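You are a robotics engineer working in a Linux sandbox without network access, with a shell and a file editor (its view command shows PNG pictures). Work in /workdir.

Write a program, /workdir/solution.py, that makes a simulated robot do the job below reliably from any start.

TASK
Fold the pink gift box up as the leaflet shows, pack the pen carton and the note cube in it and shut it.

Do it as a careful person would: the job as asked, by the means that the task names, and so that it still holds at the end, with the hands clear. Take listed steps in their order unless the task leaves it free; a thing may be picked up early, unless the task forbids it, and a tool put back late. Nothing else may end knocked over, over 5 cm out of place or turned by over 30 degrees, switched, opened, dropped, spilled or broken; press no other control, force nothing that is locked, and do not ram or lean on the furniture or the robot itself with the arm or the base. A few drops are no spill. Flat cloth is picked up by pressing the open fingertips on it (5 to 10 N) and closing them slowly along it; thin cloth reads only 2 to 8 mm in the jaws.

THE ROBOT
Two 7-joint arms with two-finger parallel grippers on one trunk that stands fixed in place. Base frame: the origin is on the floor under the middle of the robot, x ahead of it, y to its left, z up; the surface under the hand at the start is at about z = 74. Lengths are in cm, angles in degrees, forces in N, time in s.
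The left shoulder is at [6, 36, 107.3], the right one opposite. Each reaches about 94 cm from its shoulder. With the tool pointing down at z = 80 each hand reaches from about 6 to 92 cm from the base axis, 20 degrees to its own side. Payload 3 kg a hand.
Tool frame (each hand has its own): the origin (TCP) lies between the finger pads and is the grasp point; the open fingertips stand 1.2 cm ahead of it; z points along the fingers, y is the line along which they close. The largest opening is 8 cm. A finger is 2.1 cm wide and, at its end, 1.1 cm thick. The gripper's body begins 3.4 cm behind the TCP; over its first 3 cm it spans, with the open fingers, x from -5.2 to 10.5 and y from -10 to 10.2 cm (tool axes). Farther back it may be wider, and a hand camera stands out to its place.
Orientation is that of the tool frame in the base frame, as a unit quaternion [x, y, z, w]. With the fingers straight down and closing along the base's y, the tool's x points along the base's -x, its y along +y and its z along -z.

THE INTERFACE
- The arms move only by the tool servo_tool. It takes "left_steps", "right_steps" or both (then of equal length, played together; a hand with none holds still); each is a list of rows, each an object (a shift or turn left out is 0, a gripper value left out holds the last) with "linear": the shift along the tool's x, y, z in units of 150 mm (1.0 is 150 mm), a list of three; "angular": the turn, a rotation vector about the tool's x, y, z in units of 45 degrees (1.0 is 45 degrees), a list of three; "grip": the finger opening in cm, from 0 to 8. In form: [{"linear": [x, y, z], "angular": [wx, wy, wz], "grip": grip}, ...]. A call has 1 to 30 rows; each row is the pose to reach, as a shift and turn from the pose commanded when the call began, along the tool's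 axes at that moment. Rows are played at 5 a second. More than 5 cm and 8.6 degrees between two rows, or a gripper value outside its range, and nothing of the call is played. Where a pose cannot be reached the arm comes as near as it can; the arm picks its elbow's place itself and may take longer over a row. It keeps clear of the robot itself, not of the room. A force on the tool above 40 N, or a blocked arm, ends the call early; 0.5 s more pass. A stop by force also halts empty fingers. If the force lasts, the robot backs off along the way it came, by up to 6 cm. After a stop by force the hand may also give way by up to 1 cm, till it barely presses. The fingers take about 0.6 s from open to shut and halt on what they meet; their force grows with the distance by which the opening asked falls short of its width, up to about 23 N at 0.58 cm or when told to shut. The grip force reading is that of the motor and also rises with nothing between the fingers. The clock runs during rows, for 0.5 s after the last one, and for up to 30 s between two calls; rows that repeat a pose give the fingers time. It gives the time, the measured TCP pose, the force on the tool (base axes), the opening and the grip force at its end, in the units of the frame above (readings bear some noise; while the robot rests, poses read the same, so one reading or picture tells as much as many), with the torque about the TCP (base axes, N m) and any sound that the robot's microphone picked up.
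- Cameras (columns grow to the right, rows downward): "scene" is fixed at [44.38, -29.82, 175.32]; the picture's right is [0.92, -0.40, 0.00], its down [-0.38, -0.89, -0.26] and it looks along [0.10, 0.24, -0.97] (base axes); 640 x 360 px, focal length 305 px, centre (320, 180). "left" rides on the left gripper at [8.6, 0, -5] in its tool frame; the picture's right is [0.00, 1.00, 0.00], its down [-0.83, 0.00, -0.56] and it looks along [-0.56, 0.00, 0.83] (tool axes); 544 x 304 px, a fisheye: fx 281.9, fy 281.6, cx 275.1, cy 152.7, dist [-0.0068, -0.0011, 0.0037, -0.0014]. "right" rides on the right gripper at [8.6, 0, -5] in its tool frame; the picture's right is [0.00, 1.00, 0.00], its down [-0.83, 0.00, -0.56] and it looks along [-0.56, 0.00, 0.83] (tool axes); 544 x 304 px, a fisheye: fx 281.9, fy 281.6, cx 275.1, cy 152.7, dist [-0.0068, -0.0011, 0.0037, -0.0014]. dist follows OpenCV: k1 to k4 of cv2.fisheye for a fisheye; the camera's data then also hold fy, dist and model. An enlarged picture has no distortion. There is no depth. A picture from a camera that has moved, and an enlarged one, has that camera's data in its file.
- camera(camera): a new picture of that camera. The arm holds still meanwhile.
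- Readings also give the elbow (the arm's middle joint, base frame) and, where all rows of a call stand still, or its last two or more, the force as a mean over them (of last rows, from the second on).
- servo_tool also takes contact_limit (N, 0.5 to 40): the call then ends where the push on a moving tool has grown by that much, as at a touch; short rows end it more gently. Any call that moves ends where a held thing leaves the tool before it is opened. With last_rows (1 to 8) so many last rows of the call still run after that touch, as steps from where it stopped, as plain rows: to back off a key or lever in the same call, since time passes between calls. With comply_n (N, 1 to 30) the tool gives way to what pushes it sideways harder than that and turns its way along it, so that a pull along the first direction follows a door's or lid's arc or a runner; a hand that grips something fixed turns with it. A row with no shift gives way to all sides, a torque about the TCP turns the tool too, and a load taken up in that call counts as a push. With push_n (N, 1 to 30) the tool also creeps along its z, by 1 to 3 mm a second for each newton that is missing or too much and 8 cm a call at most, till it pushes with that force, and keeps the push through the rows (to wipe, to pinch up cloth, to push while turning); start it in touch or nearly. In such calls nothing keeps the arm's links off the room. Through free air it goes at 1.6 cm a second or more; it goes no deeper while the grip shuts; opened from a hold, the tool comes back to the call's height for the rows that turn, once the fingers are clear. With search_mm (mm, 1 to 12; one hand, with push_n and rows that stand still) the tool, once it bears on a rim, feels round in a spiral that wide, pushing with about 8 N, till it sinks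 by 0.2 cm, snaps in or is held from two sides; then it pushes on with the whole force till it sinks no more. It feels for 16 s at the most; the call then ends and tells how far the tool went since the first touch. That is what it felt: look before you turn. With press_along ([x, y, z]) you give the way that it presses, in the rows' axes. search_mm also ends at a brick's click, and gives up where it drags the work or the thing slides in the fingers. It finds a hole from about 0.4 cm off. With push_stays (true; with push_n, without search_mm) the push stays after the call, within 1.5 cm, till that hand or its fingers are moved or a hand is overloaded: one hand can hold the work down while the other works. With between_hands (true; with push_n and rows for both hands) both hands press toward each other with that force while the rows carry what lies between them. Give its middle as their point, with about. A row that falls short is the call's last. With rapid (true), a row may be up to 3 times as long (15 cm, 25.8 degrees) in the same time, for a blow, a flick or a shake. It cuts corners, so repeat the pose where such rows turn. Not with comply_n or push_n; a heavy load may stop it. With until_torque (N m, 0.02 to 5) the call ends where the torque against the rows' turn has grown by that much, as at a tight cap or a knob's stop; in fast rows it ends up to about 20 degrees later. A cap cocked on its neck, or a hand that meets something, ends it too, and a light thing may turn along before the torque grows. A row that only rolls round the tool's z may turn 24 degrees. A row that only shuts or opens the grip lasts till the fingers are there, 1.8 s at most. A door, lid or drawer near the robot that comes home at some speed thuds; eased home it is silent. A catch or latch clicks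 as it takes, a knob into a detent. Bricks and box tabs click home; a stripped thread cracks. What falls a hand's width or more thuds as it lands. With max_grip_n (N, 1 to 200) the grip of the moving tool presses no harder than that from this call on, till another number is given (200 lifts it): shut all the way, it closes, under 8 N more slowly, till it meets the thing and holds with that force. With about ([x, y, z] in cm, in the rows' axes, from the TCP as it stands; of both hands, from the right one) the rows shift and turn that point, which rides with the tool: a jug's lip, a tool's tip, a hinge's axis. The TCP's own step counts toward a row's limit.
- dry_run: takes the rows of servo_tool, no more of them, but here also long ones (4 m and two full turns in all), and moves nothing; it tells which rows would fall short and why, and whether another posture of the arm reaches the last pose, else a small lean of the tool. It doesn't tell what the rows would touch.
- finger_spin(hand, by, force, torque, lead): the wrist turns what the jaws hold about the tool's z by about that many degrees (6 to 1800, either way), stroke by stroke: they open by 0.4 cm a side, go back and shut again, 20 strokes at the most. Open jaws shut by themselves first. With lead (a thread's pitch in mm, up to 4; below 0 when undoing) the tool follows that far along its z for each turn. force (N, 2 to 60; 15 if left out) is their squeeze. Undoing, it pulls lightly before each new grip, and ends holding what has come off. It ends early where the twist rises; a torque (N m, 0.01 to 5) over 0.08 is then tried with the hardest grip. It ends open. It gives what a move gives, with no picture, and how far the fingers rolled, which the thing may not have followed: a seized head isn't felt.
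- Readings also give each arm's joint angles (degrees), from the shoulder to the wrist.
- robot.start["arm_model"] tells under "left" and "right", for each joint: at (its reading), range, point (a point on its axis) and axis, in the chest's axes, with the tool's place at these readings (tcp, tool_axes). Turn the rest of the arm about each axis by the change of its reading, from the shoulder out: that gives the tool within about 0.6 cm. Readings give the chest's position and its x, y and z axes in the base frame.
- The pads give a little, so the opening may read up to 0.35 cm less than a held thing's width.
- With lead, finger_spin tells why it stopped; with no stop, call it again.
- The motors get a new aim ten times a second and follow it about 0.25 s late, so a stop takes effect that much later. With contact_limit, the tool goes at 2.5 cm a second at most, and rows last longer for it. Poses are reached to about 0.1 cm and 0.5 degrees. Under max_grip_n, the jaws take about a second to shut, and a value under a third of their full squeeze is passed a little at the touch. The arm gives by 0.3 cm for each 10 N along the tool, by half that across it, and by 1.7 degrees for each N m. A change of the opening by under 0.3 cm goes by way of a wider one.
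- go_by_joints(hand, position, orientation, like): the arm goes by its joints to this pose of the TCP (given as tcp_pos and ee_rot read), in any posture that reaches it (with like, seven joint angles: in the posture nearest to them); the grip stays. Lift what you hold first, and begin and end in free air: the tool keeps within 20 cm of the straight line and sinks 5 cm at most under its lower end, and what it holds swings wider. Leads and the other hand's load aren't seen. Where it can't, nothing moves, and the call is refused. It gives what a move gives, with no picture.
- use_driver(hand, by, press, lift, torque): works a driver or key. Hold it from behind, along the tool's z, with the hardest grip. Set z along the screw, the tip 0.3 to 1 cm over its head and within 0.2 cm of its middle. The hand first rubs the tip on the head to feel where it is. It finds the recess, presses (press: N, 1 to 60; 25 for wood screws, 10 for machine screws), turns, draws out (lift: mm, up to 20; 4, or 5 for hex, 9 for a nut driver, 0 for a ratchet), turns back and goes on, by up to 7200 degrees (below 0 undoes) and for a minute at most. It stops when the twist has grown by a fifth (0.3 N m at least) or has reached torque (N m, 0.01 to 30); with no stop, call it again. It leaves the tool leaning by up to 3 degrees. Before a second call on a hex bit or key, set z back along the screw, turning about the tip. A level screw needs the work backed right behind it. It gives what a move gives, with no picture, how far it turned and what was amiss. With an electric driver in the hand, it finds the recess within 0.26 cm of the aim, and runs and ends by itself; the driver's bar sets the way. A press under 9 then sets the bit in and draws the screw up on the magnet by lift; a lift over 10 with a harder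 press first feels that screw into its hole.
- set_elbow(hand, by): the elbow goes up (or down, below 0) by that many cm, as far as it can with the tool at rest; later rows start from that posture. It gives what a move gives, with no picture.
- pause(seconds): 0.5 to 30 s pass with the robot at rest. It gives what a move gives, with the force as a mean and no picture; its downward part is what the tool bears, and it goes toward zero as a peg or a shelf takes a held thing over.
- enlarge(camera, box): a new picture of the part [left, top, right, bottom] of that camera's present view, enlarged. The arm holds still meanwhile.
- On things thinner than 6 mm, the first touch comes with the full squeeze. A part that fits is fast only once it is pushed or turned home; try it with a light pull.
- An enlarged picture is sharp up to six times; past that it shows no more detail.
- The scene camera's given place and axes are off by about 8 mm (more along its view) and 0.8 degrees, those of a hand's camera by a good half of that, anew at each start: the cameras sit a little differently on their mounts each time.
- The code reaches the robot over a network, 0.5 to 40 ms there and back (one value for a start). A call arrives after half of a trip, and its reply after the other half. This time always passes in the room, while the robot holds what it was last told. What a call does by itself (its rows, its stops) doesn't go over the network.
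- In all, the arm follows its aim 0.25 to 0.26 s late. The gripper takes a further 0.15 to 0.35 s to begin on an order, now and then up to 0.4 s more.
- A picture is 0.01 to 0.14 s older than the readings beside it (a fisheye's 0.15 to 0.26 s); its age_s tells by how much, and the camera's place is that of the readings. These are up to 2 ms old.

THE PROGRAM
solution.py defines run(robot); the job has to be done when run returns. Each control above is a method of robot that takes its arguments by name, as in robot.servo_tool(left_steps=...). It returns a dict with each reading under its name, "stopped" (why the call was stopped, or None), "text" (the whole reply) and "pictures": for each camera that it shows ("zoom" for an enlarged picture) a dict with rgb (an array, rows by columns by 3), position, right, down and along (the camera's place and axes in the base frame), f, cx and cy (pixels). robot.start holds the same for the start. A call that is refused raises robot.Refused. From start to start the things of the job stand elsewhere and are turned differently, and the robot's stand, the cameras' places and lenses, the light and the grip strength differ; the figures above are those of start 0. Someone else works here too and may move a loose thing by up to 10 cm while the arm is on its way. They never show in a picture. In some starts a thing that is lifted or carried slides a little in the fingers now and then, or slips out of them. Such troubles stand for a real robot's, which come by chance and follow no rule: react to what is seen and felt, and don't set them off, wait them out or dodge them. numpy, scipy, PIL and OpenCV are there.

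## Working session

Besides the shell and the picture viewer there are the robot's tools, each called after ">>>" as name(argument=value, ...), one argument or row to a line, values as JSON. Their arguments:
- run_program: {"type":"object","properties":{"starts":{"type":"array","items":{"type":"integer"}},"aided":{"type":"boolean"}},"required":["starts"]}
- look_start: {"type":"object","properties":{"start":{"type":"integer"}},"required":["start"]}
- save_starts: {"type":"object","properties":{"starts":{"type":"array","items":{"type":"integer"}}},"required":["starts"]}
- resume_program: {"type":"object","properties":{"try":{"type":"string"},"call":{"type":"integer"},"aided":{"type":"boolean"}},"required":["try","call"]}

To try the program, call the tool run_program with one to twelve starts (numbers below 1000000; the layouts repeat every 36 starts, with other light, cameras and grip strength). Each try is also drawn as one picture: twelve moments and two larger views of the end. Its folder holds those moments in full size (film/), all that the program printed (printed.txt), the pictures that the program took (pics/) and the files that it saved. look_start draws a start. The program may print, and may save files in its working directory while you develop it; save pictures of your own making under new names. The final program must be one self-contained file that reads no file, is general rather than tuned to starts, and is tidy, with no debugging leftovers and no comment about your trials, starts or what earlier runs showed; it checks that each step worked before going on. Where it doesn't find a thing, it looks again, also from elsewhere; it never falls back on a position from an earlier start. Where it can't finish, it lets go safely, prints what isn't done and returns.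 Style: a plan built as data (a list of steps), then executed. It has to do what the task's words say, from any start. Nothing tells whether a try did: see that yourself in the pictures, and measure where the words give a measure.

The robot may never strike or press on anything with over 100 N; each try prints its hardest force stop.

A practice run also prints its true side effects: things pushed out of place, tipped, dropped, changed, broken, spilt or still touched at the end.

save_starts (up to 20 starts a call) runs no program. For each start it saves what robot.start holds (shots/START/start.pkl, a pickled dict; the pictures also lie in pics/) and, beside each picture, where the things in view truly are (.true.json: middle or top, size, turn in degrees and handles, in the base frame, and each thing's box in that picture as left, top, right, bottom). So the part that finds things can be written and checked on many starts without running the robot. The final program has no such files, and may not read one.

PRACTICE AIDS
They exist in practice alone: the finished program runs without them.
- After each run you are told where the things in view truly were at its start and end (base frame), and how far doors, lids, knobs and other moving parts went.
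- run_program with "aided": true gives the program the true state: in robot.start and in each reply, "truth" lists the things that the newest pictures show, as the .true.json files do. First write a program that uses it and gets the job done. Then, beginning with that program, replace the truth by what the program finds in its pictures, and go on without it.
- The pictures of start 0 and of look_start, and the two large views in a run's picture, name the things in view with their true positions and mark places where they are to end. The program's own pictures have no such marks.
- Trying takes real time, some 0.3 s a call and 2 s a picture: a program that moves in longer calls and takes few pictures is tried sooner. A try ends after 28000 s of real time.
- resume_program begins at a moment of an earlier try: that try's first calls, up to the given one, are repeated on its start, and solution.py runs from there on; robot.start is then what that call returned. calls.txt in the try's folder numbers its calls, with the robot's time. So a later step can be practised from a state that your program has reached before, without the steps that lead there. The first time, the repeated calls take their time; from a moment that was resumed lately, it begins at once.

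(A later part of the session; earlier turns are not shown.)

>>> run_program(
  starts=[78,89,86,88,90,23,69,93],
  aided=true,
)

```text
start 78: the program ran to its end; ended at 358 s after 168 calls; force stops 1, the hardest at 40 N; side effects: none; picture: runs/102_start78/film.png
truly, at the start (base frame, cm): pink gift box middle [59.6, 8.4, 74.1], turned -146.0 degrees; pen carton middle [57.2, 38.4, 74.8], turned -153.0 degrees; pink gift box inside top [59.8, 8.1, 74.3], turned -146.0 degrees; note cube middle [48.2, -17.0, 75.2], turned -139.0 degrees; pink gift box right lid wing middle [60.4, -11.9, 74.1], turned to 0.0 degrees (shut 90.0, open 0.0); pink gift box tuck flap middle [73.8, -12.5, 74.1], turned to -0.0 degrees (shut 90.0, open 0.0); pink gift box lid middle [69.2, -5.8, 74.1], turned to -0.0 degrees (shut 90.0, open 0.0); pink gift box right back ear middle [54.4, -5.4, 74.1], turned to 0.0 degrees (shut 90.0, open 0.0); pink gift box back wall middle [64.4, 1.3, 74.1], turned to -0.0 degrees (shut 90.0, open 0.0); pink gift box left lid wing middle [78.1, 0.1, 74.1], turned to 0.0 degrees (shut 90.0, open 0.0); pink gift box front wall middle [54.7, 15.6, 74.1], turned to 0.0 degrees (shut 90.0, open 0.0); header sign middle [58.5, -47.5, 78.8], turned 0.0 degrees; pink gift box left front ear middle [64.8, 22.3, 74.1], turned to -0.0 degrees (shut 90.0, open 0.0); pink gift box right outer wall middle [49.1, 1.3, 74.1], turned to -0.0 degrees (shut 90.0, open 0.0); pink gift box right wall top middle [46.6, -0.4, 74.1], turned to 0.0 degrees (shut 90.0, open 0.0); pink gift box right inner wall middle [44.1, -2.1, 74.1], turned to 0.0 degrees (shut 90.0, open 0.0)
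truly, at the end (base frame, cm): pink gift box middle [54.8, 4.4, 74.1], turned -91.0 degrees; pen carton middle [56.5, 42.9, 74.8], turned 180.0 degrees; pink gift box inside top [55.2, 4.4, 74.3], turned -91.0 degrees; note cube middle [47.9, -34.4, 75.2], turned -180.0 degrees; pink gift box right lid wing middle [60.1, -6.4, 85.5], turned to 0.0 degrees (shut 90.0, open 0.0); pink gift box left lid wing middle [60.4, 15.0, 85.5], turned to -0.0 degrees (shut 90.0, open 0.0); pink gift box left wall top middle [54.9, 13.9, 79.7], turned to 80.4 degrees (shut 90.0, open 0.0); pink gift box tuck flap middle [59.8, 4.3, 93.5], turned to 1.4 degrees (shut 90.0, open 0.0); pink gift box left front ear middle [51.5, 13.9, 77.0], turned to 89.5 degrees (shut 90.0, open 0.0); pink gift box right inner wall middle [54.6, -14.3, 74.2], turned to 0.2 degrees (shut 90.0, open 0.0); pink gift box right back ear middle [60.5, -7.8, 76.8], turned to -1.1 degrees (shut 90.0, open 0.0); pink gift box left outer wall middle [54.9, 14.2, 76.9], turned to 89.6 degrees (shut 90.0, open 0.0); pink gift box left inner wall middle [54.9, 13.5, 77.1], turned to 98.8 degrees (shut 90.0, open 0.0); pink gift box right wall top middle [54.6, -11.3, 74.2], turned to -0.2 degrees (shut 90.0, open 0.0); pink gift box right front ear middle [48.5, -7.6, 76.8], turned to -0.9 degrees (shut 90.0, open 0.0); pink gift box right outer wall middle [54.6, -8.2, 74.2], turned to 0.2 degrees (shut 90.0, open 0.0)
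truly, parts that move: pink gift box right lid wing turns from 90 (shut) to 0 (open) degrees: 0 at the start, 0 to 0 on the way, 0 at the end; pink gift box tuck flap turns from 90 (shut) to 0 (open) degrees: -0 at the start, -0 to 2.6 on the way, 1.4 at the end; pink gift box lid turns from 90 (shut) to 0 (open) degrees: -0 at the start, -0.2 to 14.9 on the way, 1.5 at the end; pink gift box right back ear turns from 90 (shut) to 0 (open) degrees: 0 at the start, -5 to 0.1 on the way, -1.1 at the end; pink gift box back wall turns from 90 (shut) to 0 (open) degrees: -0 at the start, -0 to 137.8 on the way, 91.4 at the end; pink gift box left lid wing turns from 90 (shut) to 0 (open) degrees: 0 at the start, 0 to 1.2 on the way, -0 at the end; pink gift box front wall turns from 90 (shut) to 0 (open) degrees: 0 at the start, 0 to 140.4 on the way, 85.9 at the end; pink gift box left front ear turns from 90 (shut) to 0 (open) degrees: -0 at the start, -8.8 to 117.3 on the way, 89.5 at the end

start 89: the program ran to its end; ended at 390 s after 187 calls; force stops 0; side effects: none; picture: runs/102_start89/film.png
truly, at the start (base frame, cm): pink gift box middle [62.7, -2.8, 74.1], turned 164.0 degrees; pen carton middle [55.7, 24.0, 74.8], turned 29.0 degrees; pink gift box inside top [62.6, -3.2, 74.3], turned 164.0 degrees; note cube middle [62.8, -35.4, 75.2], turned -176.0 degrees; pink gift box right front ear middle [53.5, 8.8, 74.1], turned to -0.0 degrees (shut 90.0, open 0.0); pink gift box right inner wall middle [44.7, 2.5, 74.1], turned to -0.0 degrees (shut 90.0, open 0.0); pink gift box right wall top middle [47.7, 1.6, 74.1], turned to -0.0 degrees (shut 90.0, open 0.0); pink gift box right outer wall middle [50.6, 0.8, 74.1], turned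 to -0.0 degrees (shut 90.0, open 0.0); pink gift box tuck flap middle [55.5, -27.0, 74.1], turned to -0.0 degrees (shut 90.0, open 0.0); pink gift box front wall middle [65.1, 5.5, 74.1], turned to 0.0 degrees (shut 90.0, open 0.0); pink gift box left lid wing middle [68.1, -22.4, 74.1], turned to 0.0 degrees (shut 90.0, open 0.0); pink gift box lid middle [57.8, -19.2, 74.1], turned to -0.0 degrees (shut 90.0, open 0.0); pink gift box back wall middle [60.2, -11.1, 74.1], turned to -0.0 degrees (shut 90.0, open 0.0); pink gift box left back ear middle [71.9, -14.4, 74.1], turned to 0.0 degrees (shut 90.0, open 0.0); pink gift box right lid wing middle [47.5, -16.3, 74.1], turned to 0.0 degrees (shut 90.0, open 0.0); header sign middle [63.5, -52.5, 78.8], turned 0.0 degrees
truly, at the end (base frame, cm): pink gift box middle [55.2, 0.0, 74.1], turned -89.0 degrees; pen carton middle [53.8, 38.3, 74.8], turned 0.0 degrees; pink gift box inside top [55.6, 0.0, 74.3], turned -89.0 degrees; note cube middle [67.9, -39.2, 75.2], turned -180.0 degrees; pink gift box right lid wing middle [61.3, -10.6, 85.5], turned to 0.1 degrees (shut 90.0, open 0.0); pink gift box left lid wing middle [60.8, 10.8, 85.5], turned to 0.8 degrees (shut 90.0, open 0.0); pink gift box left wall top middle [54.9, 9.5, 79.7], turned to 80.8 degrees (shut 90.0, open 0.0); pink gift box tuck flap middle [60.7, 0.1, 93.5], turned to 0.6 degrees (shut 90.0, open 0.0); pink gift box left front ear middle [51.5, 9.4, 77.0], turned to 89.5 degrees (shut 90.0, open 0.0); pink gift box left outer wall middle [54.9, 9.8, 76.9], turned to 89.5 degrees (shut 90.0, open 0.0); pink gift box right inner wall middle [55.6, -18.8, 74.2], turned to 0.2 degrees (shut 90.0, open 0.0); pink gift box right back ear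 middle [61.5, -12.0, 76.8], turned to -1.1 degrees (shut 90.0, open 0.0); pink gift box left inner wall middle [55.0, 9.1, 77.1], turned to 98.3 degrees (shut 90.0, open 0.0); pink gift box right wall top middle [55.5, -15.7, 74.2], turned to -0.2 degrees (shut 90.0, open 0.0); pink gift box right front ear middle [49.3, -12.3, 76.8], turned to -0.9 degrees (shut 90.0, open 0.0); pink gift box right outer wall middle [55.4, -12.6, 74.2], turned to 0.1 degrees (shut 90.0, open 0.0)
truly, parts that move: pink gift box right front ear turns from 90 (shut) to 0 (open) degrees: -0 at the start, -8.7 to -0 on the way, -0.9 at the end; pink gift box right inner wall turns from 90 (shut) to 0 (open) degrees: -0 at the start, -0.2 to 0.3 on the way, 0.2 at the end; pink gift box right wall top turns from 90 (shut) to 0 (open) degrees: -0 at the start, -0.3 to 0.1 on the way, -0.2 at the end; pink gift box right outer wall turns from 90 (shut) to 0 (open) degrees: -0 at the start, -0 to 0.4 on the way, 0.1 at the end; pink gift box tuck flap turns from 90 (shut) to 0 (open) degrees: -0 at the start, -0 to 2.5 on the way, 0.6 at the end; pink gift box front wall turns from 90 (shut) to 0 (open) degrees: 0 at the start, 0 to 140.4 on the way, 85.9 at the end; pink gift box left lid wing turns from 90 (shut) to 0 (open) degrees: 0 at the start, 0 to 1.2 on the way, 0.8 at the end; pink gift box lid turns from 90 (shut) to 0 (open) degrees: -0 at the start, -0.2 to 16.4 on the way, 5.6 at the end

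start 86: the program ran to its end; ended at 349 s after 157 calls; force stops 1, the hardest at 40 N; side effects: none; picture: runs/102_start86/film.png
truly, at the start (base frame, cm): pink gift box middle [47.5, 0.1, 74.1], turned -84.0 degrees; pen carton middle [59.0, 25.3, 74.8], turned 1.0 degrees; pink gift box inside top [47.9, 0.1, 74.3], turned -84.0 degrees; note cube middle [49.9, -31.0, 75.2], turned 36.0 degrees; pink gift box left back ear middle [54.8, 12.9, 74.1], turned to 0.0 degrees (shut 90.0, open 0.0); pink gift box left lid wing middle [63.7, 12.4, 74.1], turned to 0.0 degrees (shut 90.0, open 0.0); pink gift box left inner wall middle [45.7, 18.7, 74.1], turned to 0.0 degrees (shut 90.0, open 0.0); pink gift box left wall top middle [46.0, 15.7, 74.1], turned to 0.0 degrees (shut 90.0, open 0.0); pink gift box left outer wall middle [46.3, 12.6, 74.1], turned to -0.0 degrees (shut 90.0, open 0.0); pink gift box lid middle [64.6, 1.7, 74.1], turned to -0.0 degrees (shut 90.0, open 0.0); pink gift box back wall middle [56.2, 0.9, 74.1], turned to -0.0 degrees (shut 90.0, open 0.0); pink gift box right inner wall middle [49.4, -18.6, 74.1], turned to 0.0 degrees (shut 90.0, open 0.0); pink gift box tuck flap middle [72.7, 2.5, 74.1], turned to -0.0 degrees (shut 90.0, open 0.0); pink gift box right back ear middle [57.2, -11.1, 74.1], turned to 0.0 degrees (shut 90.0, open 0.0); pink gift box left front ear middle [37.9, 11.3, 74.1], turned to -0.0 degrees (shut 90.0, open 0.0); pink gift box right wall top middle [49.1, -15.6, 74.1], turned to 0.0 degrees (shut 90.0, open 0.0)
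truly, at the end (base frame, cm): pink gift box middle [50.2, 0.1, 74.1], turned -90.0 degrees; pen carton middle [65.3, 33.4, 74.8], turned -89.0 degrees; pink gift box inside top [50.6, 0.1, 74.3], turned -90.0 degrees; note cube middle [48.7, -39.3, 75.2], turned 0.0 degrees; pink gift box right lid wing middle [55.6, -10.7, 85.5], turned to 0.1 degrees (shut 90.0, open 0.0); pink gift box left lid wing middle [55.8, 10.7, 85.5], turned to 0.4 degrees (shut 90.0, open 0.0); pink gift box left wall top middle [50.3, 9.6, 79.7], turned to 80.4 degrees (shut 90.0, open 0.0); pink gift box left front ear middle [46.8, 9.6, 76.9], turned to 89.5 degrees (shut 90.0, open 0.0); pink gift box tuck flap middle [55.2, 0.0, 93.5], turned to 1.3 degrees (shut 90.0, open 0.0); pink gift box right inner wall middle [50.1, -18.7, 74.2], turned to 0.2 degrees (shut 90.0, open 0.0); pink gift box left outer wall middle [50.3, 9.9, 76.9], turned to 89.6 degrees (shut 90.0, open 0.0); pink gift box right back ear middle [56.0, -12.1, 76.8], turned to -1.1 degrees (shut 90.0, open 0.0); pink gift box left inner wall middle [50.3, 9.2, 77.1], turned to 98.8 degrees (shut 90.0, open 0.0); pink gift box right wall top middle [50.1, -15.6, 74.2], turned to -0.2 degrees (shut 90.0, open 0.0); pink gift box right front ear middle [44.0, -12.0, 76.8], turned to -0.8 degrees (shut 90.0, open 0.0); pink gift box right outer wall middle [50.1, -12.5, 74.2], turned to 0.3 degrees (shut 90.0, open 0.0)
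truly, parts that move: pink gift box left back ear turns from 90 (shut) to 0 (open) degrees: 0 at the start, -1.4 to 112.9 on the way, 89.5 at the end; pink gift box left lid wing turns from 90 (shut) to 0 (open) degrees: 0 at the start, 0 to 1.3 on the way, 0.4 at the end; pink gift box left inner wall turns from 90 (shut) to 0 (open) degrees: 0 at the start, 0 to 110.4 on the way, 98.8 at the end; pink gift box left wall top turns from 90 (shut) to 0 (open) degrees: 0 at the start, 0 to 98.6 on the way, 80.4 at the end; pink gift box left outer wall turns from 90 (shut) to 0 (open) degrees: -0 at the start, -0 to 90 on the way, 89.6 at the end; pink gift box lid turns from 90 (shut) to 0 (open) degrees: -0 at the start, -0.2 to 14.6 on the way, 1.5 at the end; pink gift box back wall turns from 90 (shut) to 0 (open) degrees: -0 at the start, -0 to 137.6 on the way, 91.4 at the end; pink gift box right inner wall turns from 90 (shut) to 0 (open) degrees: 0 at the start, 0 to 0.3 on the way, 0.2 at the end

start 88: the program ran to its end; ended at 355 s after 165 calls; force stops 0; side effects: none; picture: runs/102_start88/film.png
truly, at the start (base frame, cm): pink gift box middle [42.7, 9.3, 74.1], turned -73.0 degrees; pen carton middle [42.4, 43.0, 74.8], turned -42.0 degrees; pink gift box inside top [43.1, 9.4, 74.3], turned -73.0 degrees; note cube middle [43.3, -17.3, 75.2], turned 49.0 degrees; pink gift box right inner wall middle [48.1, -8.6, 74.1], turned to 0.0 degrees (shut 90.0, open 0.0); pink gift box right wall top middle [47.3, -5.7, 74.1], turned to 0.0 degrees (shut 90.0, open 0.0); pink gift box right outer wall middle [46.4, -2.8, 74.1], turned to -0.0 degrees (shut 90.0, open 0.0); pink gift box right front ear middle [38.1,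 -4.8, 74.1], turned to -0.0 degrees (shut 90.0, open 0.0); pink gift box right back ear middle [54.4, 0.2, 74.1], turned to 0.0 degrees (shut 90.0, open 0.0); pink gift box right lid wing middle [62.4, 4.0, 74.1], turned to 0.0 degrees (shut 90.0, open 0.0); pink gift box front wall middle [34.4, 6.7, 74.1], turned to 0.0 degrees (shut 90.0, open 0.0); pink gift box back wall middle [51.0, 11.8, 74.1], turned to -0.0 degrees (shut 90.0, open 0.0); pink gift box left back ear middle [47.3, 23.3, 74.1], turned to 0.0 degrees (shut 90.0, open 0.0); pink gift box left inner wall middle [37.3, 27.2, 74.1], turned to 0.0 degrees (shut 90.0, open 0.0); pink gift box left lid wing middle [56.1, 24.5, 74.1], turned to 0.0 degrees (shut 90.0, open 0.0); pink gift box left wall top middle [38.1, 24.3, 74.1], turned to 0.0 degrees (shut 90.0, open 0.0)
truly, at the end (base frame, cm): pink gift box middle [49.9, 4.5, 74.1], turned -89.0 degrees; pen carton middle [50.9, 49.0, 74.8], turned 0.0 degrees; pink gift box inside top [50.3, 4.5, 74.3], turned -89.0 degrees; note cube middle [47.9, -34.3, 75.2], turned 0.0 degrees; pink gift box right lid wing middle [56.0, -6.1, 85.5], turned to 0.1 degrees (shut 90.0, open 0.0); pink gift box left lid wing middle [55.6, 15.3, 85.5], turned to 0.6 degrees (shut 90.0, open 0.0); pink gift box left wall top middle [49.7, 14.0, 79.7], turned to 80.0 degrees (shut 90.0, open 0.0); pink gift box right inner wall middle [50.2, -14.3, 74.2], turned to 0.1 degrees (shut 90.0, open 0.0); pink gift box left front ear middle [46.2, 13.9, 77.0], turned to 89.5 degrees (shut 90.0, open 0.0); pink gift box tuck flap middle [55.6, 4.6, 93.5], turned to 0.1 degrees (shut 90.0, open 0.0); pink gift box left outer wall middle [49.7, 14.3, 76.9], turned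 to 89.5 degrees (shut 90.0, open 0.0); pink gift box right back ear middle [56.1, -7.5, 76.8], turned to -1.0 degrees (shut 90.0, open 0.0); pink gift box left inner wall middle [49.7, 13.6, 77.1], turned to 99.1 degrees (shut 90.0, open 0.0); pink gift box right wall top middle [50.2, -11.2, 74.2], turned to -0.2 degrees (shut 90.0, open 0.0); pink gift box left back ear middle [53.1, 14.0, 76.9], turned to 89.5 degrees (shut 90.0, open 0.0); pink gift box right front ear middle [44.0, -7.8, 76.8], turned to -0.9 degrees (shut 90.0, open 0.0)
truly, parts that move: pink gift box right inner wall turns from 90 (shut) to 0 (open) degrees: 0 at the start, 0 to 0.2 on the way, 0.1 at the end; pink gift box right wall top turns from 90 (shut) to 0 (open) degrees: 0 at the start, -0.2 to 0 on the way, -0.2 at the end; pink gift box right outer wall turns from 90 (shut) to 0 (open) degrees: -0 at the start, -0 to 0.8 on the way, 0.4 at the end; pink gift box right front ear turns from 90 (shut) to 0 (open) degrees: -0 at the start, -6.7 to -0 on the way, -0.9 at the end; pink gift box right back ear turns from 90 (shut) to 0 (open) degrees: 0 at the start, -3.8 to 0.1 on the way, -1 at the end; pink gift box right lid wing turns from 90 (shut) to 0 (open) degrees: 0 at the start, 0 to 0.1 on the way, 0.1 at the end; pink gift box front wall turns from 90 (shut) to 0 (open) degrees: 0 at the start, 0 to 139.3 on the way, 85.5 at the end; pink gift box back wall turns from 90 (shut) to 0 (open) degrees: -0 at the start, -0 to 137.1 on the way, 88 at the end

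start 90: the program ran to its end; ended at 364 s after 167 calls; force stops 0; side effects: none; picture: runs/102_start90/film.png
truly, at the start (base frame, cm): pink gift box middle [57.4, 25.2, 74.1], turned -55.0 degrees; pen carton middle [60.7, 53.0, 74.8], turned -96.0 degrees; pink gift box inside top [57.7, 25.4, 74.3], turned -55.0 degrees; note cube middle [49.6, -3.5, 75.2], turned -78.0 degrees; pink gift box right front ear middle [57.4, 10.4, 74.1], turned to -0.0 degrees (shut 90.0, open 0.0); pink gift box left inner wall middle [46.5, 40.5, 74.1], turned to 0.0 degrees (shut 90.0, open 0.0); pink gift box left wall top middle [48.3, 38.0, 74.1], turned to 0.0 degrees (shut 90.0, open 0.0); pink gift box right inner wall middle [68.2, 10.0, 74.1], turned to 0.0 degrees (shut 90.0, open 0.0); pink gift box right wall top middle [66.5, 12.4, 74.1], turned to 0.0 degrees (shut 90.0, open 0.0); pink gift box right outer wall middle [64.7, 15.0, 74.1], turned to -0.0 degrees (shut 90.0, open 0.0); pink gift box left outer wall middle [50.1, 35.5, 74.1], turned to -0.0 degrees (shut 90.0, open 0.0); pink gift box left front ear middle [43.4, 30.1, 74.1], turned to -0.0 degrees (shut 90.0, open 0.0); pink gift box left back ear middle [57.3, 40.0, 74.1], turned to 0.0 degrees (shut 90.0, open 0.0); pink gift box front wall middle [50.3, 20.2, 74.1], turned to 0.0 degrees (shut 90.0, open 0.0); pink gift box right back ear middle [71.3, 20.3, 74.1], turned to 0.0 degrees (shut 90.0, open 0.0); pink gift box left lid wing middle [65.2, 44.0, 74.1], turned to 0.0 degrees (shut 90.0, open 0.0)
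truly, at the end (base frame, cm): pink gift box middle [55.2, 8.9, 74.1], turned -90.0 degrees; pen carton middle [75.4, 54.2, 74.8], turned -180.0 degrees; pink gift box inside top [55.6, 8.9, 74.3], turned -90.0 degrees; note cube middle [48.0, -30.4, 75.2], turned -90.0 degrees; pink gift box right lid wing middle [60.5, -1.9, 85.5], turned to 0.1 degrees (shut 90.0, open 0.0); pink gift box left lid wing middle [60.5, 19.6, 85.5], turned to 1.0 degrees (shut 90.0, open 0.0); pink gift box left wall top middle [55.2, 18.4, 79.7], turned to 80.5 degrees (shut 90.0, open 0.0); pink gift box right inner wall middle [55.2, -9.9, 74.2], turned to 0.2 degrees (shut 90.0, open 0.0); pink gift box tuck flap middle [59.8, 8.8, 93.5], turned to 1.3 degrees (shut 90.0, open 0.0); pink gift box left outer wall middle [55.2, 18.7, 76.9], turned to 89.6 degrees (shut 90.0, open 0.0); pink gift box right back ear middle [61.1, -3.3, 76.8], turned to -1.1 degrees (shut 90.0, open 0.0); pink gift box left inner wall middle [55.2, 18.0, 77.1], turned to 98.7 degrees (shut 90.0, open 0.0); pink gift box right wall top middle [55.2, -6.8, 74.2], turned to -0.2 degrees (shut 90.0, open 0.0); pink gift box right front ear middle [49.1, -3.2, 76.8], turned to -0.9 degrees (shut 90.0, open 0.0); pink gift box right outer wall middle [55.2, -3.7, 74.2], turned to 0.4 degrees (shut 90.0, open 0.0); pink gift box lid middle [60.5, 8.8, 85.4], turned to 4.0 degrees (shut 90.0, open 0.0)
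truly, parts that move: pink gift box right front ear turns from 90 (shut) to 0 (open) degrees: -0 at the start, -11.9 to 1 on the way, -0.9 at the end; pink gift box left inner wall turns from 90 (shut) to 0 (open) degrees: 0 at the start, 0 to 109.5 on the way, 98.7 at the end; pink gift box left wall top turns from 90 (shut) to 0 (open) degrees: 0 at the start, 0 to 98.9 on the way, 80.5 at the end; pink gift box right inner wall turns from 90 (shut) to 0 (open) degrees: 0 at the start, 0 to 0.3 on the way, 0.2 at the end; pink gift box right wall top turns from 90 (shut) to 0 (open) degrees: 0 at the start, -0.3 to 0 on the way, -0.2 at the end; pink gift box right outer wall turns from 90 (shut) to 0 (open) degrees: -0 at the start, -0 to 0.4 on the way, 0.4 at the end; pink gift box left outer wall turns from 90 (shut) to 0 (open) degrees: -0 at the start, -0 to 90.4 on the way, 89.6 at the end; pink gift box left front ear turns from 90 (shut) to 0 (open) degrees: -0 at the start, -11.9 to 109 on the way, 89.5 at the end

start 23: the program ran to its end; ended at 383 s after 172 calls; force stops 0; side effects: desk set flap is still touched; desk set left roll is still touched; desk set left inner is still touched; picture: runs/102_start23/film.png
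truly, at the start (base frame, cm): pink gift box middle [50.6, -5.6, 74.1], turned -134.0 degrees; pen carton middle [64.1, 22.5, 74.8], turned -65.0 degrees; pink gift box inside top [50.9, -5.8, 74.3], turned -134.0 degrees; note cube middle [48.8, -41.4, 75.2], turned -161.0 degrees; pink gift box right back ear middle [48.2, -20.2, 74.1], turned to 0.0 degrees (shut 90.0, open 0.0); pink gift box left front ear middle [52.9, 9.1, 74.1], turned to -0.0 degrees (shut 90.0, open 0.0); pink gift box right inner wall middle [37.5, -18.9, 74.1], turned to 0.0 degrees (shut 90.0, open 0.0); pink gift box right lid wing middle [55.5, -25.3, 74.1], turned to 0.0 degrees (shut 90.0, open 0.0); pink gift box right wall top middle [39.6, -16.8, 74.1], turned to 0.0 degrees (shut 90.0, open 0.0); pink gift box right outer wall middle [41.8, -14.6, 74.1], turned to -0.0 degrees (shut 90.0, open 0.0); pink gift box left wall top middle [61.5, 5.7, 74.1], turned to 0.0 degrees (shut 90.0, open 0.0); pink gift box left outer wall middle [59.4, 3.5, 74.1], turned to -0.0 degrees (shut 90.0, open 0.0); pink gift box left inner wall middle [63.7, 7.8, 74.1], turned to 0.0 degrees (shut 90.0, open 0.0); pink gift box front wall middle [44.4, 0.5, 74.1], turned to 0.0 degrees (shut 90.0, open 0.0); pink gift box back wall middle [56.8, -11.6, 74.1], turned to -0.0 degrees (shut 90.0, open 0.0); pink gift box lid middle [62.9, -17.5, 74.1], turned to -0.0 degrees (shut 90.0, open 0.0)
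truly, at the end (base frame, cm): pink gift box middle [54.5, -0.2, 74.1], turned -90.0 degrees; pen carton middle [73.9, 26.1, 74.8], turned -90.0 degrees; pink gift box inside top [54.9, -0.2, 74.3], turned -90.0 degrees; pink gift box left outer wall middle [54.6, 9.7, 76.9], turned to 89.8 degrees (shut 90.0, open 0.0); pink gift box left inner wall middle [54.6, 8.4, 77.3], turned to 97.0 degrees (shut 90.0, open 0.0); pink gift box left front ear middle [51.0, 9.4, 77.0], turned to 89.5 degrees (shut 90.0, open 0.0); pink gift box left wall top middle [54.6, 9.3, 79.8], turned to 69.7 degrees (shut 90.0, open 0.0); pink gift box left back ear middle [57.8, 9.3, 76.7], turned to 89.6 degrees (shut 90.0, open 0.0); pink gift box tuck flap middle [59.0, -0.2, 93.5], turned to 1.4 degrees (shut 90.0, open 0.0); pink gift box right lid wing middle [59.7, -10.9, 85.5], turned to 0.1 degrees (shut 90.0, open 0.0); pink gift box front wall middle [48.4, -0.1, 76.9], turned to 85.1 degrees (shut 90.0, open 0.0); pink gift box left lid wing middle [59.9, 10.5, 85.5], turned to -1.2 degrees (shut 90.0, open 0.0); pink gift box back wall middle [60.3, -0.2, 76.9], turned to 91.5 degrees (shut 90.0, open 0.0); pink gift box lid middle [59.8, -0.2, 85.4], turned to 3.3 degrees (shut 90.0, open 0.0); pink gift box right back ear middle [60.3, -12.3, 76.8], turned to -0.9 degrees (shut 90.0, open 0.0); pink gift box right front ear middle [48.3, -12.2, 76.8], turned to -0.8 degrees (shut 90.0, open 0.0)
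truly, parts that move: pink gift box right back ear turns from 90 (shut) to 0 (open) degrees: 0 at the start, -4.6 to 0.1 on the way, -0.9 at the end; pink gift box left front ear turns from 90 (shut) to 0 (open) degrees: -0 at the start, -7.6 to 115.5 on the way, 89.5 at the end; pink gift box right inner wall turns from 90 (shut) to 0 (open) degrees: 0 at the start, 0 to 0.2 on the way, 0.2 at the end; pink gift box right lid wing turns from 90 (shut) to 0 (open) degrees: 0 at the start, 0 to 0.1 on the way, 0.1 at the end; pink gift box right wall top turns from 90 (shut) to 0 (open) degrees: 0 at the start, -0.2 to 0 on the way, -0.2 at the end; pink gift box right outer wall turns from 90 (shut) to 0 (open) degrees: -0 at the start, -0 to 0.9 on the way, 0.8 at the end; pink gift box left wall top turns from 90 (shut) to 0 (open) degrees: 0 at the start, -0.1 to 97.8 on the way, 69.7 at the end; pink gift box left outer wall turns from 90 (shut) to 0 (open) degrees: -0 at the start, -0 to 90 on the way, 89.8 at the end
FAILED lock the left side the tabs do not click home

start 69: the program ran to its end; ended at 349 s after 165 calls; force stops 0; side effects: none; picture: runs/102_start69/film.png
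truly, at the start (base frame, cm): pink gift box middle [62.9, 4.7, 74.1], turned -134.0 degrees; pen carton middle [73.8, 40.8, 74.8], turned -73.0 degrees; pink gift box inside top [63.1, 4.4, 74.3], turned -134.0 degrees; note cube middle [63.9, -26.3, 75.2], turned -30.0 degrees; pink gift box right lid wing middle [67.8, -15.0, 74.1], turned to 0.0 degrees (shut 90.0, open 0.0); pink gift box right back ear middle [60.6, -9.9, 74.1], turned to 0.0 degrees (shut 90.0, open 0.0); pink gift box right inner wall middle [49.8, -8.7, 74.1], turned to 0.0 degrees (shut 90.0, open 0.0); pink gift box right wall top middle [51.9, -6.6, 74.1], turned to 0.0 degrees (shut 90.0, open 0.0); pink gift box right outer wall middle [54.1, -4.3, 74.1], turned to -0.0 degrees (shut 90.0, open 0.0); pink gift box lid middle [75.2, -7.2, 74.1], turned to -0.0 degrees (shut 90.0, open 0.0); pink gift box tuck flap middle [81.0, -12.9, 74.1], turned to -0.0 degrees (shut 90.0, open 0.0); pink gift box back wall middle [69.1, -1.3, 74.1], turned to -0.0 degrees (shut 90.0, open 0.0); pink gift box left front ear middle [65.1, 19.3, 74.1], turned to -0.0 degrees (shut 90.0, open 0.0); pink gift box front wall middle [56.7, 10.7, 74.1], turned to 0.0 degrees (shut 90.0, open 0.0); pink gift box right front ear middle [48.3, 1.9, 74.1], turned to -0.0 degrees (shut 90.0, open 0.0); header sign middle [63.5, -57.5, 78.8], turned 0.0 degrees
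truly, at the end (base frame, cm): pink gift box middle [54.8, -0.1, 74.1], turned -90.0 degrees; pen carton middle [61.4, 38.9, 74.8], turned 0.0 degrees; pink gift box inside top [55.2, -0.1, 74.3], turned -90.0 degrees; note cube middle [70.4, -28.5, 75.2], turned 0.0 degrees; pink gift box right lid wing middle [60.2, -10.8, 85.5], turned to 0.1 degrees (shut 90.0, open 0.0); pink gift box left lid wing middle [60.1, 10.6, 85.5], turned to 0.6 degrees (shut 90.0, open 0.0); pink gift box left wall top middle [54.8, 9.5, 79.7], turned to 80.3 degrees (shut 90.0, open 0.0); pink gift box tuck flap middle [59.4, -0.1, 93.5], turned to 1.5 degrees (shut 90.0, open 0.0); pink gift box right inner wall middle [54.8, -18.8, 74.2], turned to 0.3 degrees (shut 90.0, open 0.0); pink gift box left front ear middle [51.3, 9.5, 77.0], turned to 89.5 degrees (shut 90.0, open 0.0); pink gift box right back ear middle [60.7, -12.2, 76.8], turned to -1.0 degrees (shut 90.0, open 0.0); pink gift box left outer wall middle [54.8, 9.8, 76.9], turned to 89.6 degrees (shut 90.0, open 0.0); pink gift box left inner wall middle [54.8, 9.1, 77.1], turned to 98.8 degrees (shut 90.0, open 0.0); pink gift box right wall top middle [54.8, -15.7, 74.2], turned to -0.3 degrees (shut 90.0, open 0.0); pink gift box right front ear middle [48.7, -12.2, 76.8], turned to -0.8 degrees (shut 90.0, open 0.0); pink gift box right outer wall middle [54.8, -12.7, 74.2], turned to 0.4 degrees (shut 90.0, open 0.0)
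truly, parts that move: pink gift box right lid wing turns from 90 (shut) to 0 (open) degrees: 0 at the start, 0 to 0.1 on the way, 0.1 at the end; pink gift box right back ear turns from 90 (shut) to 0 (open) degrees: 0 at the start, -4 to 0.1 on the way, -1 at the end; pink gift box right inner wall turns from 90 (shut) to 0 (open) degrees: 0 at the start, 0 to 0.4 on the way, 0.3 at the end; pink gift box right wall top turns from 90 (shut) to 0 (open) degrees: 0 at the start, -0.4 to 0 on the way, -0.3 at the end; pink gift box right outer wall turns from 90 (shut) to 0 (open) degrees: -0 at the start, -0 to 0.5 on the way, 0.4 at the end; pink gift box lid turns from 90 (shut) to 0 (open) degrees: -0 at the start, -0.2 to 15.7 on the way, 4.7 at the end; pink gift box tuck flap turns from 90 (shut) to 0 (open) degrees: -0 at the start, -0 to 2.8 on the way, 1.5 at the end; pink gift box back wall turns from 90 (shut) to 0 (open) degrees: -0 at the start, -0 to 137.2 on the way, 90.2 at the end

start 93: the program ran to its end; ended at 360 s after 171 calls; force stops 0; side effects: none; picture: runs/102_start93/film.png
truly, at the start (base frame, cm): pink gift box middle [50.6, 3.6, 74.1], turned -69.0 degrees; pen carton middle [63.2, 35.2, 74.8], turned 165.0 degrees; pink gift box inside top [51.0, 3.7, 74.3], turned -69.0 degrees; note cube middle [47.2, -28.3, 75.2], turned 113.0 degrees; pink gift box right front ear middle [46.9, -10.7, 74.1], turned to -0.0 degrees (shut 90.0, open 0.0); pink gift box right wall top middle [56.1, -11.1, 74.1], turned to 0.0 degrees (shut 90.0, open 0.0); pink gift box right inner wall middle [57.2, -13.9, 74.1], turned to 0.0 degrees (shut 90.0, open 0.0); pink gift box right outer wall middle [55.1, -8.2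, 74.1], turned to -0.0 degrees (shut 90.0, open 0.0); pink gift box right back ear middle [62.8, -4.7, 74.1], turned to 0.0 degrees (shut 90.0, open 0.0); pink gift box front wall middle [42.5, 0.5, 74.1], turned to 0.0 degrees (shut 90.0, open 0.0); pink gift box back wall middle [58.7, 6.6, 74.1], turned to -0.0 degrees (shut 90.0, open 0.0); pink gift box left lid wing middle [63.0, 19.7, 74.1], turned to 0.0 degrees (shut 90.0, open 0.0); pink gift box left back ear middle [54.3, 17.9, 74.1], turned to 0.0 degrees (shut 90.0, open 0.0); pink gift box right lid wing middle [70.6, -0.3, 74.1], turned to 0.0 degrees (shut 90.0, open 0.0); pink gift box left inner wall middle [44.0, 21.1, 74.1], turned to 0.0 degrees (shut 90.0, open 0.0); pink gift box left wall top middle [45.1, 18.3, 74.1], turned to 0.0 degrees (shut 90.0, open 0.0)
truly, at the end (base frame, cm): pink gift box middle [54.8, 0.0, 74.1], turned -90.0 degrees; pen carton middle [63.0, 38.6, 74.8], turned -180.0 degrees; pink gift box inside top [55.2, 0.0, 74.3], turned -90.0 degrees; note cube middle [47.9, -39.0, 75.2], turned 90.0 degrees; pink gift box right lid wing middle [60.2, -10.8, 85.5], turned to 0.1 degrees (shut 90.0, open 0.0); pink gift box left lid wing middle [60.3, 10.7, 85.5], turned to 0.2 degrees (shut 90.0, open 0.0); pink gift box left wall top middle [54.8, 9.5, 79.7], turned to 80.8 degrees (shut 90.0, open 0.0); pink gift box tuck flap middle [59.8, 0.0, 93.5], turned to 1.3 degrees (shut 90.0, open 0.0); pink gift box left front ear middle [51.3, 9.5, 77.0], turned to 89.5 degrees (shut 90.0, open 0.0); pink gift box left outer wall middle [54.8, 9.8, 76.9], turned to 89.6 degrees (shut 90.0, open 0.0); pink gift box right inner wall middle [54.7, -18.7, 74.2], turned to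 0.2 degrees (shut 90.0, open 0.0); pink gift box right back ear middle [60.6, -12.1, 76.8], turned to -1.1 degrees (shut 90.0, open 0.0); pink gift box left inner wall middle [54.8, 9.1, 77.1], turned to 98.4 degrees (shut 90.0, open 0.0); pink gift box right wall top middle [54.7, -15.7, 74.2], turned to -0.2 degrees (shut 90.0, open 0.0); pink gift box right front ear middle [48.5, -12.1, 76.8], turned to -0.8 degrees (shut 90.0, open 0.0); pink gift box right outer wall middle [54.7, -12.6, 74.2], turned to 0.1 degrees (shut 90.0, open 0.0)
truly, parts that move: pink gift box right front ear turns from 90 (shut) to 0 (open) degrees: -0 at the start, -6.7 to -0 on the way, -0.8 at the end; pink gift box right wall top turns from 90 (shut) to 0 (open) degrees: 0 at the start, -0.3 to 0 on the way, -0.2 at the end; pink gift box right inner wall turns from 90 (shut) to 0 (open) degrees: 0 at the start, 0 to 0.3 on the way, 0.2 at the end; pink gift box right outer wall turns from 90 (shut) to 0 (open) degrees: -0 at the start, -0 to 0.4 on the way, 0.1 at the end; pink gift box right back ear turns from 90 (shut) to 0 (open) degrees: 0 at the start, -5.1 to 0.1 on the way, -1.1 at the end; pink gift box front wall turns from 90 (shut) to 0 (open) degrees: 0 at the start, 0 to 139.3 on the way, 85.3 at the end; pink gift box back wall turns from 90 (shut) to 0 (open) degrees: -0 at the start, -0.1 to 137.9 on the way, 91.4 at the end; pink gift box left lid wing turns from 90 (shut) to 0 (open) degrees: 0 at the start, 0 to 1.2 on the way, 0.2 at the end
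```

```bash
cd /workdir; for d in runs/102_*; do echo $d; awk '/^== 14/,/^== 15/' $d/log.txt | cut -c1-190 | grep -v "fit_box\|l(-2[47]" | tail -n +4 | sed 's/J\[[^]]*\]//; s/box([^)]*)//' | head -32; done; grep -h "^!" runs/102_start78/log.txt runs/102_start86/log.txt | grep -v click | cut -c1-330
```

```text
runs/102_start23
  #138 l(-8.9,-1.0,1.5) g3.08  liw=58
  #139 l(-9.3,-1.0,1.6) g0.87  liw=110 low=90 lwt=70
  #140 l(-9.2,-1.0,1.4) F[1 -1 5] g0.9 
  #141 l(-9.3,-1.0,1.3) F[1 -2 11] g0.95 
  #142 l(-9.3,-1.0,1.2) F[0 -3 14] g0.89 
  #143 l(-9.3,-1.0,1.2) F[0 -5 17] g0.93 
  #144 l(-9.3,-1.0,1.4) F[0 -1 3] g3.02 liw=97
  #145 l(-8.8,-0.9,1.5) g3.02  liw=88 low=88
  #146 l(-9.3,-0.9,1.5) g0.87  liw=111 low=90
  #147 l(-9.3,-0.9,1.4) F[1 -2 6] g0.94 
  #148 l(-9.3,-0.9,1.3) F[-2 -2 10] g0.96 
  #149 l(-9.3,-0.9,1.3) F[-1 -1 11] g0.96 
  #150 l(-9.3,-0.9,1.2) F[-2 -2 16] g0.97 
  #151 l(-9.2,-0.9,1.4) g3.07  liw=92 lwt=73
  #152 l(-8.9,-1.0,1.4) g3.07  liw=86 low=88 lwt=75 l=2
  #153 l(-9.3,-1.0,1.5) g0.86  liw=111 low=90 lwt=69 l=4
  #154 l(-9.2,-0.9,1.4) F[-1 -3 6] g0.96 
  #155 l(-9.2,-0.9,1.4) F[0 1 8] g0.95 
  #156 l(-9.2,-0.9,1.3) F[-1 -2 14] g0.96 
  #157 l(-9.2,-0.9,1.3) F[-2 -3 17] g0.96 
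  #158 l(-9.3,-1.0,1.4) F[0 0 3] g3.05 liw=97
  #159 l(-8.9,-1.0,1.5) g3.05  liw=88 low=88 l=2
  #160 l(-9.3,-1.1,1.5) g0.88  liw=111 low=90 l=4
  #161 l(-9.3,-1.1,1.5) F[0 -1 6] g0.91 
  #162 l(-9.3,-1.0,1.4) F[0 -4 9] g0.95 
  #163 l(-9.3,-1.0,1.3) F[-1 -4 14] g0.95 
  #164 l(-9.3,-1.0,1.2) F[-2 -5 14] g0.95 
  #165 l(-9.3,-0.9,1.4) F[0 -2 4] g3.06 liw=97
  #166 l(-8.9,-1.0,1.4) g3.06  liw=89 low=88 lwt=71 l=2
  #167 l(-9.2,-1.1,1.4) g0.88  liw=111 low=90 lwt=69
  #168 l(-9.2,-1.0,1.4) F[1 -2 5] g0.9 l=4
  #169 l(-9.2,-1.0,1.4) F[-1 -4 10] g0.91 
runs/102_start69
  #158 l(-9.0,-1.0,1.5) g3.01 liw=56
  #159 l(-9.4,-1.0,1.6) F[0 -1 3] g0.89  liw=110 lwt=70
! #160 l(-9.4,-1.0,1.5) F[0 -1 8] g0.92  heard: click, click liw=100 lwt=80
  #161 l(-9.4,-1.0,1.5) g3.04 
== 15 let go of the back wall after call 164 t=345.5  bw=90 fw=86 lbe=90 llw=1 lwt=80 l=5 rbe=-1 rfe=-1 tf=2
runs/102_start78
  #160 l(-8.9,-1.1,1.5) F[0 1 2] g3.03 liw=55
  #161 l(-9.2,-1.0,1.6) F[-2 -4 14] g0.85  liw=109 lwt=71
  #162 l(-9.2,-1.0,1.5) F[3 -2 9] g0.95  liw=100 lwt=80
! #163 l(-9.3,-1.0,1.2) F[1 -3 12] g0.96  heard: click, click  
  #164 l(-9.3,-1.1,1.3) g3.03 
== 15 let go of the back wall after call 167 t=355.0  bw=91 fw=86 lbe=90 lwt=80 l=2 rbe=-1 rfe=-1 tf=1
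runs/102_start86
  #142 l(-8.9,-1.1,1.6) g3.05 liw=54
  #143 l(-9.2,-1.1,1.7) F[1 0 4] g0.89  liw=110 lwt=70
  #144 l(-9.2,-1.1,1.5) F[1 0 6] g0.95 
  #145 l(-9.2,-1.0,1.3) F[-1 -3 11] g0.95  
  #146 l(-9.2,-1.0,1.2) F[-1 -4 12] g0.95 
  #147 l(-9.2,-0.9,1.2) F[1 -4 20] g0.96 
  #148 l(-9.2,-0.9,1.4) g3.03 liw=97
  #149 l(-8.9,-1.0,1.4) g3.03  liw=86 low=88 lwt=72
  #150 l(-9.3,-1.0,1.5) g0.87  liw=110 low=90 lwt=70
  #151 l(-9.3,-1.0,1.4) F[2 1 4] g0.93 liw=102 lwt=78
! #152 l(-9.2,-1.0,1.2) F[-2 -2 9] g0.93  heard: click, click liw=100 lwt=80
  #153 l(-9.2,-1.0,1.3) g3.03  
  #154 l(-23.9,-5.0,13.9) g3.03 
  #155 l(-26.9,-5.1,23.9) g8.0 
== 15 let go of the back wall after call 156 t=345.3  bw=91 fw=86 lbe=90 lwt=80 l=2 rbe=-1 rfe=-1 tf=1
runs/102_start88
  #157 l(-8.9,-1.1,1.6) F[-1 0 3] g3.0  liw=54
  #158 l(-9.5,-1.0,1.6) F[-3 0 9] g0.87 [rF[1 0 5]]  liw=108 lwt=72
! #159 l(-9.4,-1.0,1.5) F[-2 -2 11] g0.94  heard: click, click liw=100 lwt=80
  #160 l(-9.4,-1.1,1.5) g3.05 [rF[1 0 4]] 
== 15 let go of the back wall after call 164 t=351.8  bw=88 fw=86 lbe=90 llw=1 lwt=80 l=6 rbe=-1 rfe=-1
runs/102_start89
  #180 l(-8.8,-1.0,1.7) g3.11 liw=53
  #181 l(-9.3,-1.0,1.8) F[-3 0 4] g0.87  liw=109 lwt=71
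! #182 l(-9.3,-0.9,1.6) F[1 -1 8] g0.94  heard: click, click liw=100 lwt=81
  #183 l(-9.3,-1.0,1.6) g3.04 liw=98
  #185 l(-26.9,-5.0,24.0) g8.01 
== 15 let go of the back wall after call 186 t=386.6  bw=88 fw=86 lbe=90 llw=1 lwt=81 l=6 rbe=-1 rfe=-1 tf=1
runs/102_start90
  #160 l(-8.9,-1.0,1.7) F[-2 0 3] g3.1  liw=53
  #161 l(-9.3,-1.1,1.7) F[0 1 4] g0.88  liw=110 lwt=71
! #162 l(-9.4,-1.0,1.6) F[2 0 6] g0.92  heard: click, click liw=100 lwt=81
  #163 l(-9.4,-1.1,1.6) g3.02 
== 15 let go of the back wall after call 166 t=361.2  bw=91 fw=87 llw=1 lwt=80 l=4 rbe=-1 rfe=-1 tf=1
runs/102_start93
  #156 l(-8.9,-1.0,1.6) F[1 0 3] g3.01 liw=54
  #157 l(-9.3,-0.9,1.6) F[-1 0 4] g0.87  liw=110 lwt=70
  #158 l(-9.3,-0.9,1.5) F[1 0 8] g0.93 
  #159 l(-9.3,-0.9,1.3) F[-2 -3 11] g0.93 
  #160 l(-9.3,-0.9,1.3) F[-1 -2 14] g0.93 
  #161 l(-9.3,-0.9,1.2) F[-1 -6 18] g0.93 
  #162 l(-9.3,-0.9,1.3) F[-1 -1 4] g3.02 liw=97
  #163 l(-8.9,-1.0,1.5) g3.03  liw=85
  #164 l(-9.3,-1.0,1.5) g0.89  liw=110
  #165 l(-9.3,-1.0,1.4) F[1 -1 4] g0.93 liw=104 lwt=76
! #166 l(-9.3,-1.0,1.3) F[0 -3 6] g0.93  heard: click, click liw=100 lwt=81
  #167 l(-9.3,-1.0,1.3) g3.04 liw=98
  #168 l(-23.9,-5.0,14.0) g3.04 
== 15 let go of the back wall after call 170 t=356.5  bw=91 fw=85 lbe=90 lwt=81 l=2 rbe=-1 rfe=-1 tf=1
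! #127 r(6.9,-6.0,2.6) g0.21 J[-19  47  47 127 -63  24 -14] stopped in row 2 (right hand): the force on the tool passed its limit at 40 N (the readings are from after the stop); the commanded pose is now the me box(55.0, 4.4, -90.0, 0) 
! #122 l(-23.9,-3.3,0.8) g0.01 J[ -2  27   5 140  80  44  18] stopped in row 5 (left hand): the force on the tool passed its limit at 40 N (the readings are from after the stop); the commanded pose is now the mea 
```

```bash
cd /workdir; cat dev/res.py; cat dev/b.sh; ls runs/102_start23/*.pkl; awk '/^== 13/,/^== 15/' runs/102_start23/log.txt | head -14 | cut -c1-200; sed -n 130,145p runs/102_start23/calls.txt | cut -c1-160
```

```text
import sys,glob,base64,zlib,subprocess
# usage: res.py <try> <step number in that try> [last] [step number now]
t,k=sys.argv[1],int(sys.argv[2]); last=sys.argv[3] if len(sys.argv)>3 else 'None'; now=sys.argv[4] if len(sys.argv)>4 else k
f=sorted(glob.glob(f'/workdir/runs/{t}/state_{k}_*.pkl'))[0]; n=int(f.split('_')[-1][:-4])
S=base64.b64encode(zlib.compress(open(f,'rb').read())).decode()
subprocess.run(['/workdir/dev/b.sh'],input=f"def run(robot): dev(robot,{now},{last},'{S}',{n})\n",text=True); print('resume',t,'call',n)
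#!/bin/bash
# build solution.py = src/* + dev tail + stdin ; "final" = no tail
cd /workdir
if [ "$1" = final ]; then cat src/*.py > solution.py; else cat src/*.py dev/tail.py - > solution.py; fi
python3 -m py_compile solution.py
runs/102_start23/state_10_107.pkl
runs/102_start23/state_11_116.pkl
runs/102_start23/state_12_124.pkl
runs/102_start23/state_13_129.pkl
runs/102_start23/state_14_135.pkl
runs/102_start23/state_1_10.pkl
runs/102_start23/state_2_20.pkl
runs/102_start23/state_3_20.pkl
runs/102_start23/state_4_38.pkl
runs/102_start23/state_5_51.pkl
runs/102_start23/state_6_61.pkl
runs/102_start23/state_7_73.pkl
runs/102_start23/state_8_86.pkl
runs/102_start23/state_9_96.pkl
== 13 hold the back wall upright after call 129 t=298.1 box(54.8, -0.1, -90.0, 0) bw=66 fw=88 lbe=94 lfe=89 liw=33 llw=1 low=88 lwt=47 rfe=-1 row=1
  #130 r(7.0,-5.8,2.6) g0.25 liw=35
  #131 r(7.0,-5.8,2.5) g3.96 
  #132 r(7.0,-6.0,8.3) g3.96 lbe=92 liw=37
  #133 r(10.0,17.9,26.2) g0.01 fw=86 lbe=90 low=86 tf=1
  #134 r(6.3,18.1,18.0) g0.01 liw=39
  #135 r(6.6,6.3,19.9) g0.01 box(54.7, -0.3, -91.0, 0) bw=91 liw=37 llw=-1 lwt=49 l=4
== 14 lock the left side after call 135 t=308.9 box(54.7, -0.3, -91.0, 0) bw=91 fw=86 lbe=89 lfe=89 liw=37 llw=-1 low=86 lwt=49 l=4 rbe=-1 tf=1
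  #136 l(-8.7,-1.0,2.6) g4.64 box(54.5, 0.4, -92.0, 0) liw=39 low=88 lwt=97
  #137 l(-9.1,-1.0,2.6) g2.72 liw=53
  #138 l(-8.9,-1.0,1.5) g3.08 box(54.6, 0.5, -91.0, 0) liw=58
  #139 l(-9.3,-1.0,1.6) g0.87 box(54.8, -0.2, -90.0, 0) liw=110 low=90 lwt=70
  #140 l(-9.2,-1.0,1.4) F[1 -1 5] g0.9 
  #141 l(-9.3,-1.0,1.3) F[1 -2 11] g0.95 
130 298.8 s servo_tool
131 300.4 s servo_tool
132 301.5 s servo_tool
133 304.2 s servo_tool
134 305.6 s servo_tool
135 308.9 s servo_tool
136 312.1 s servo_tool
137 313.6 s servo_tool
138 315.4 s servo_tool
139 317.9 s servo_tool
140 319.9 s servo_tool
141 321.6 s servo_tool
142 323.3 s servo_tool
143 325.1 s servo_tool
144 327.9 s servo_tool
145 329.0 s servo_tool
```

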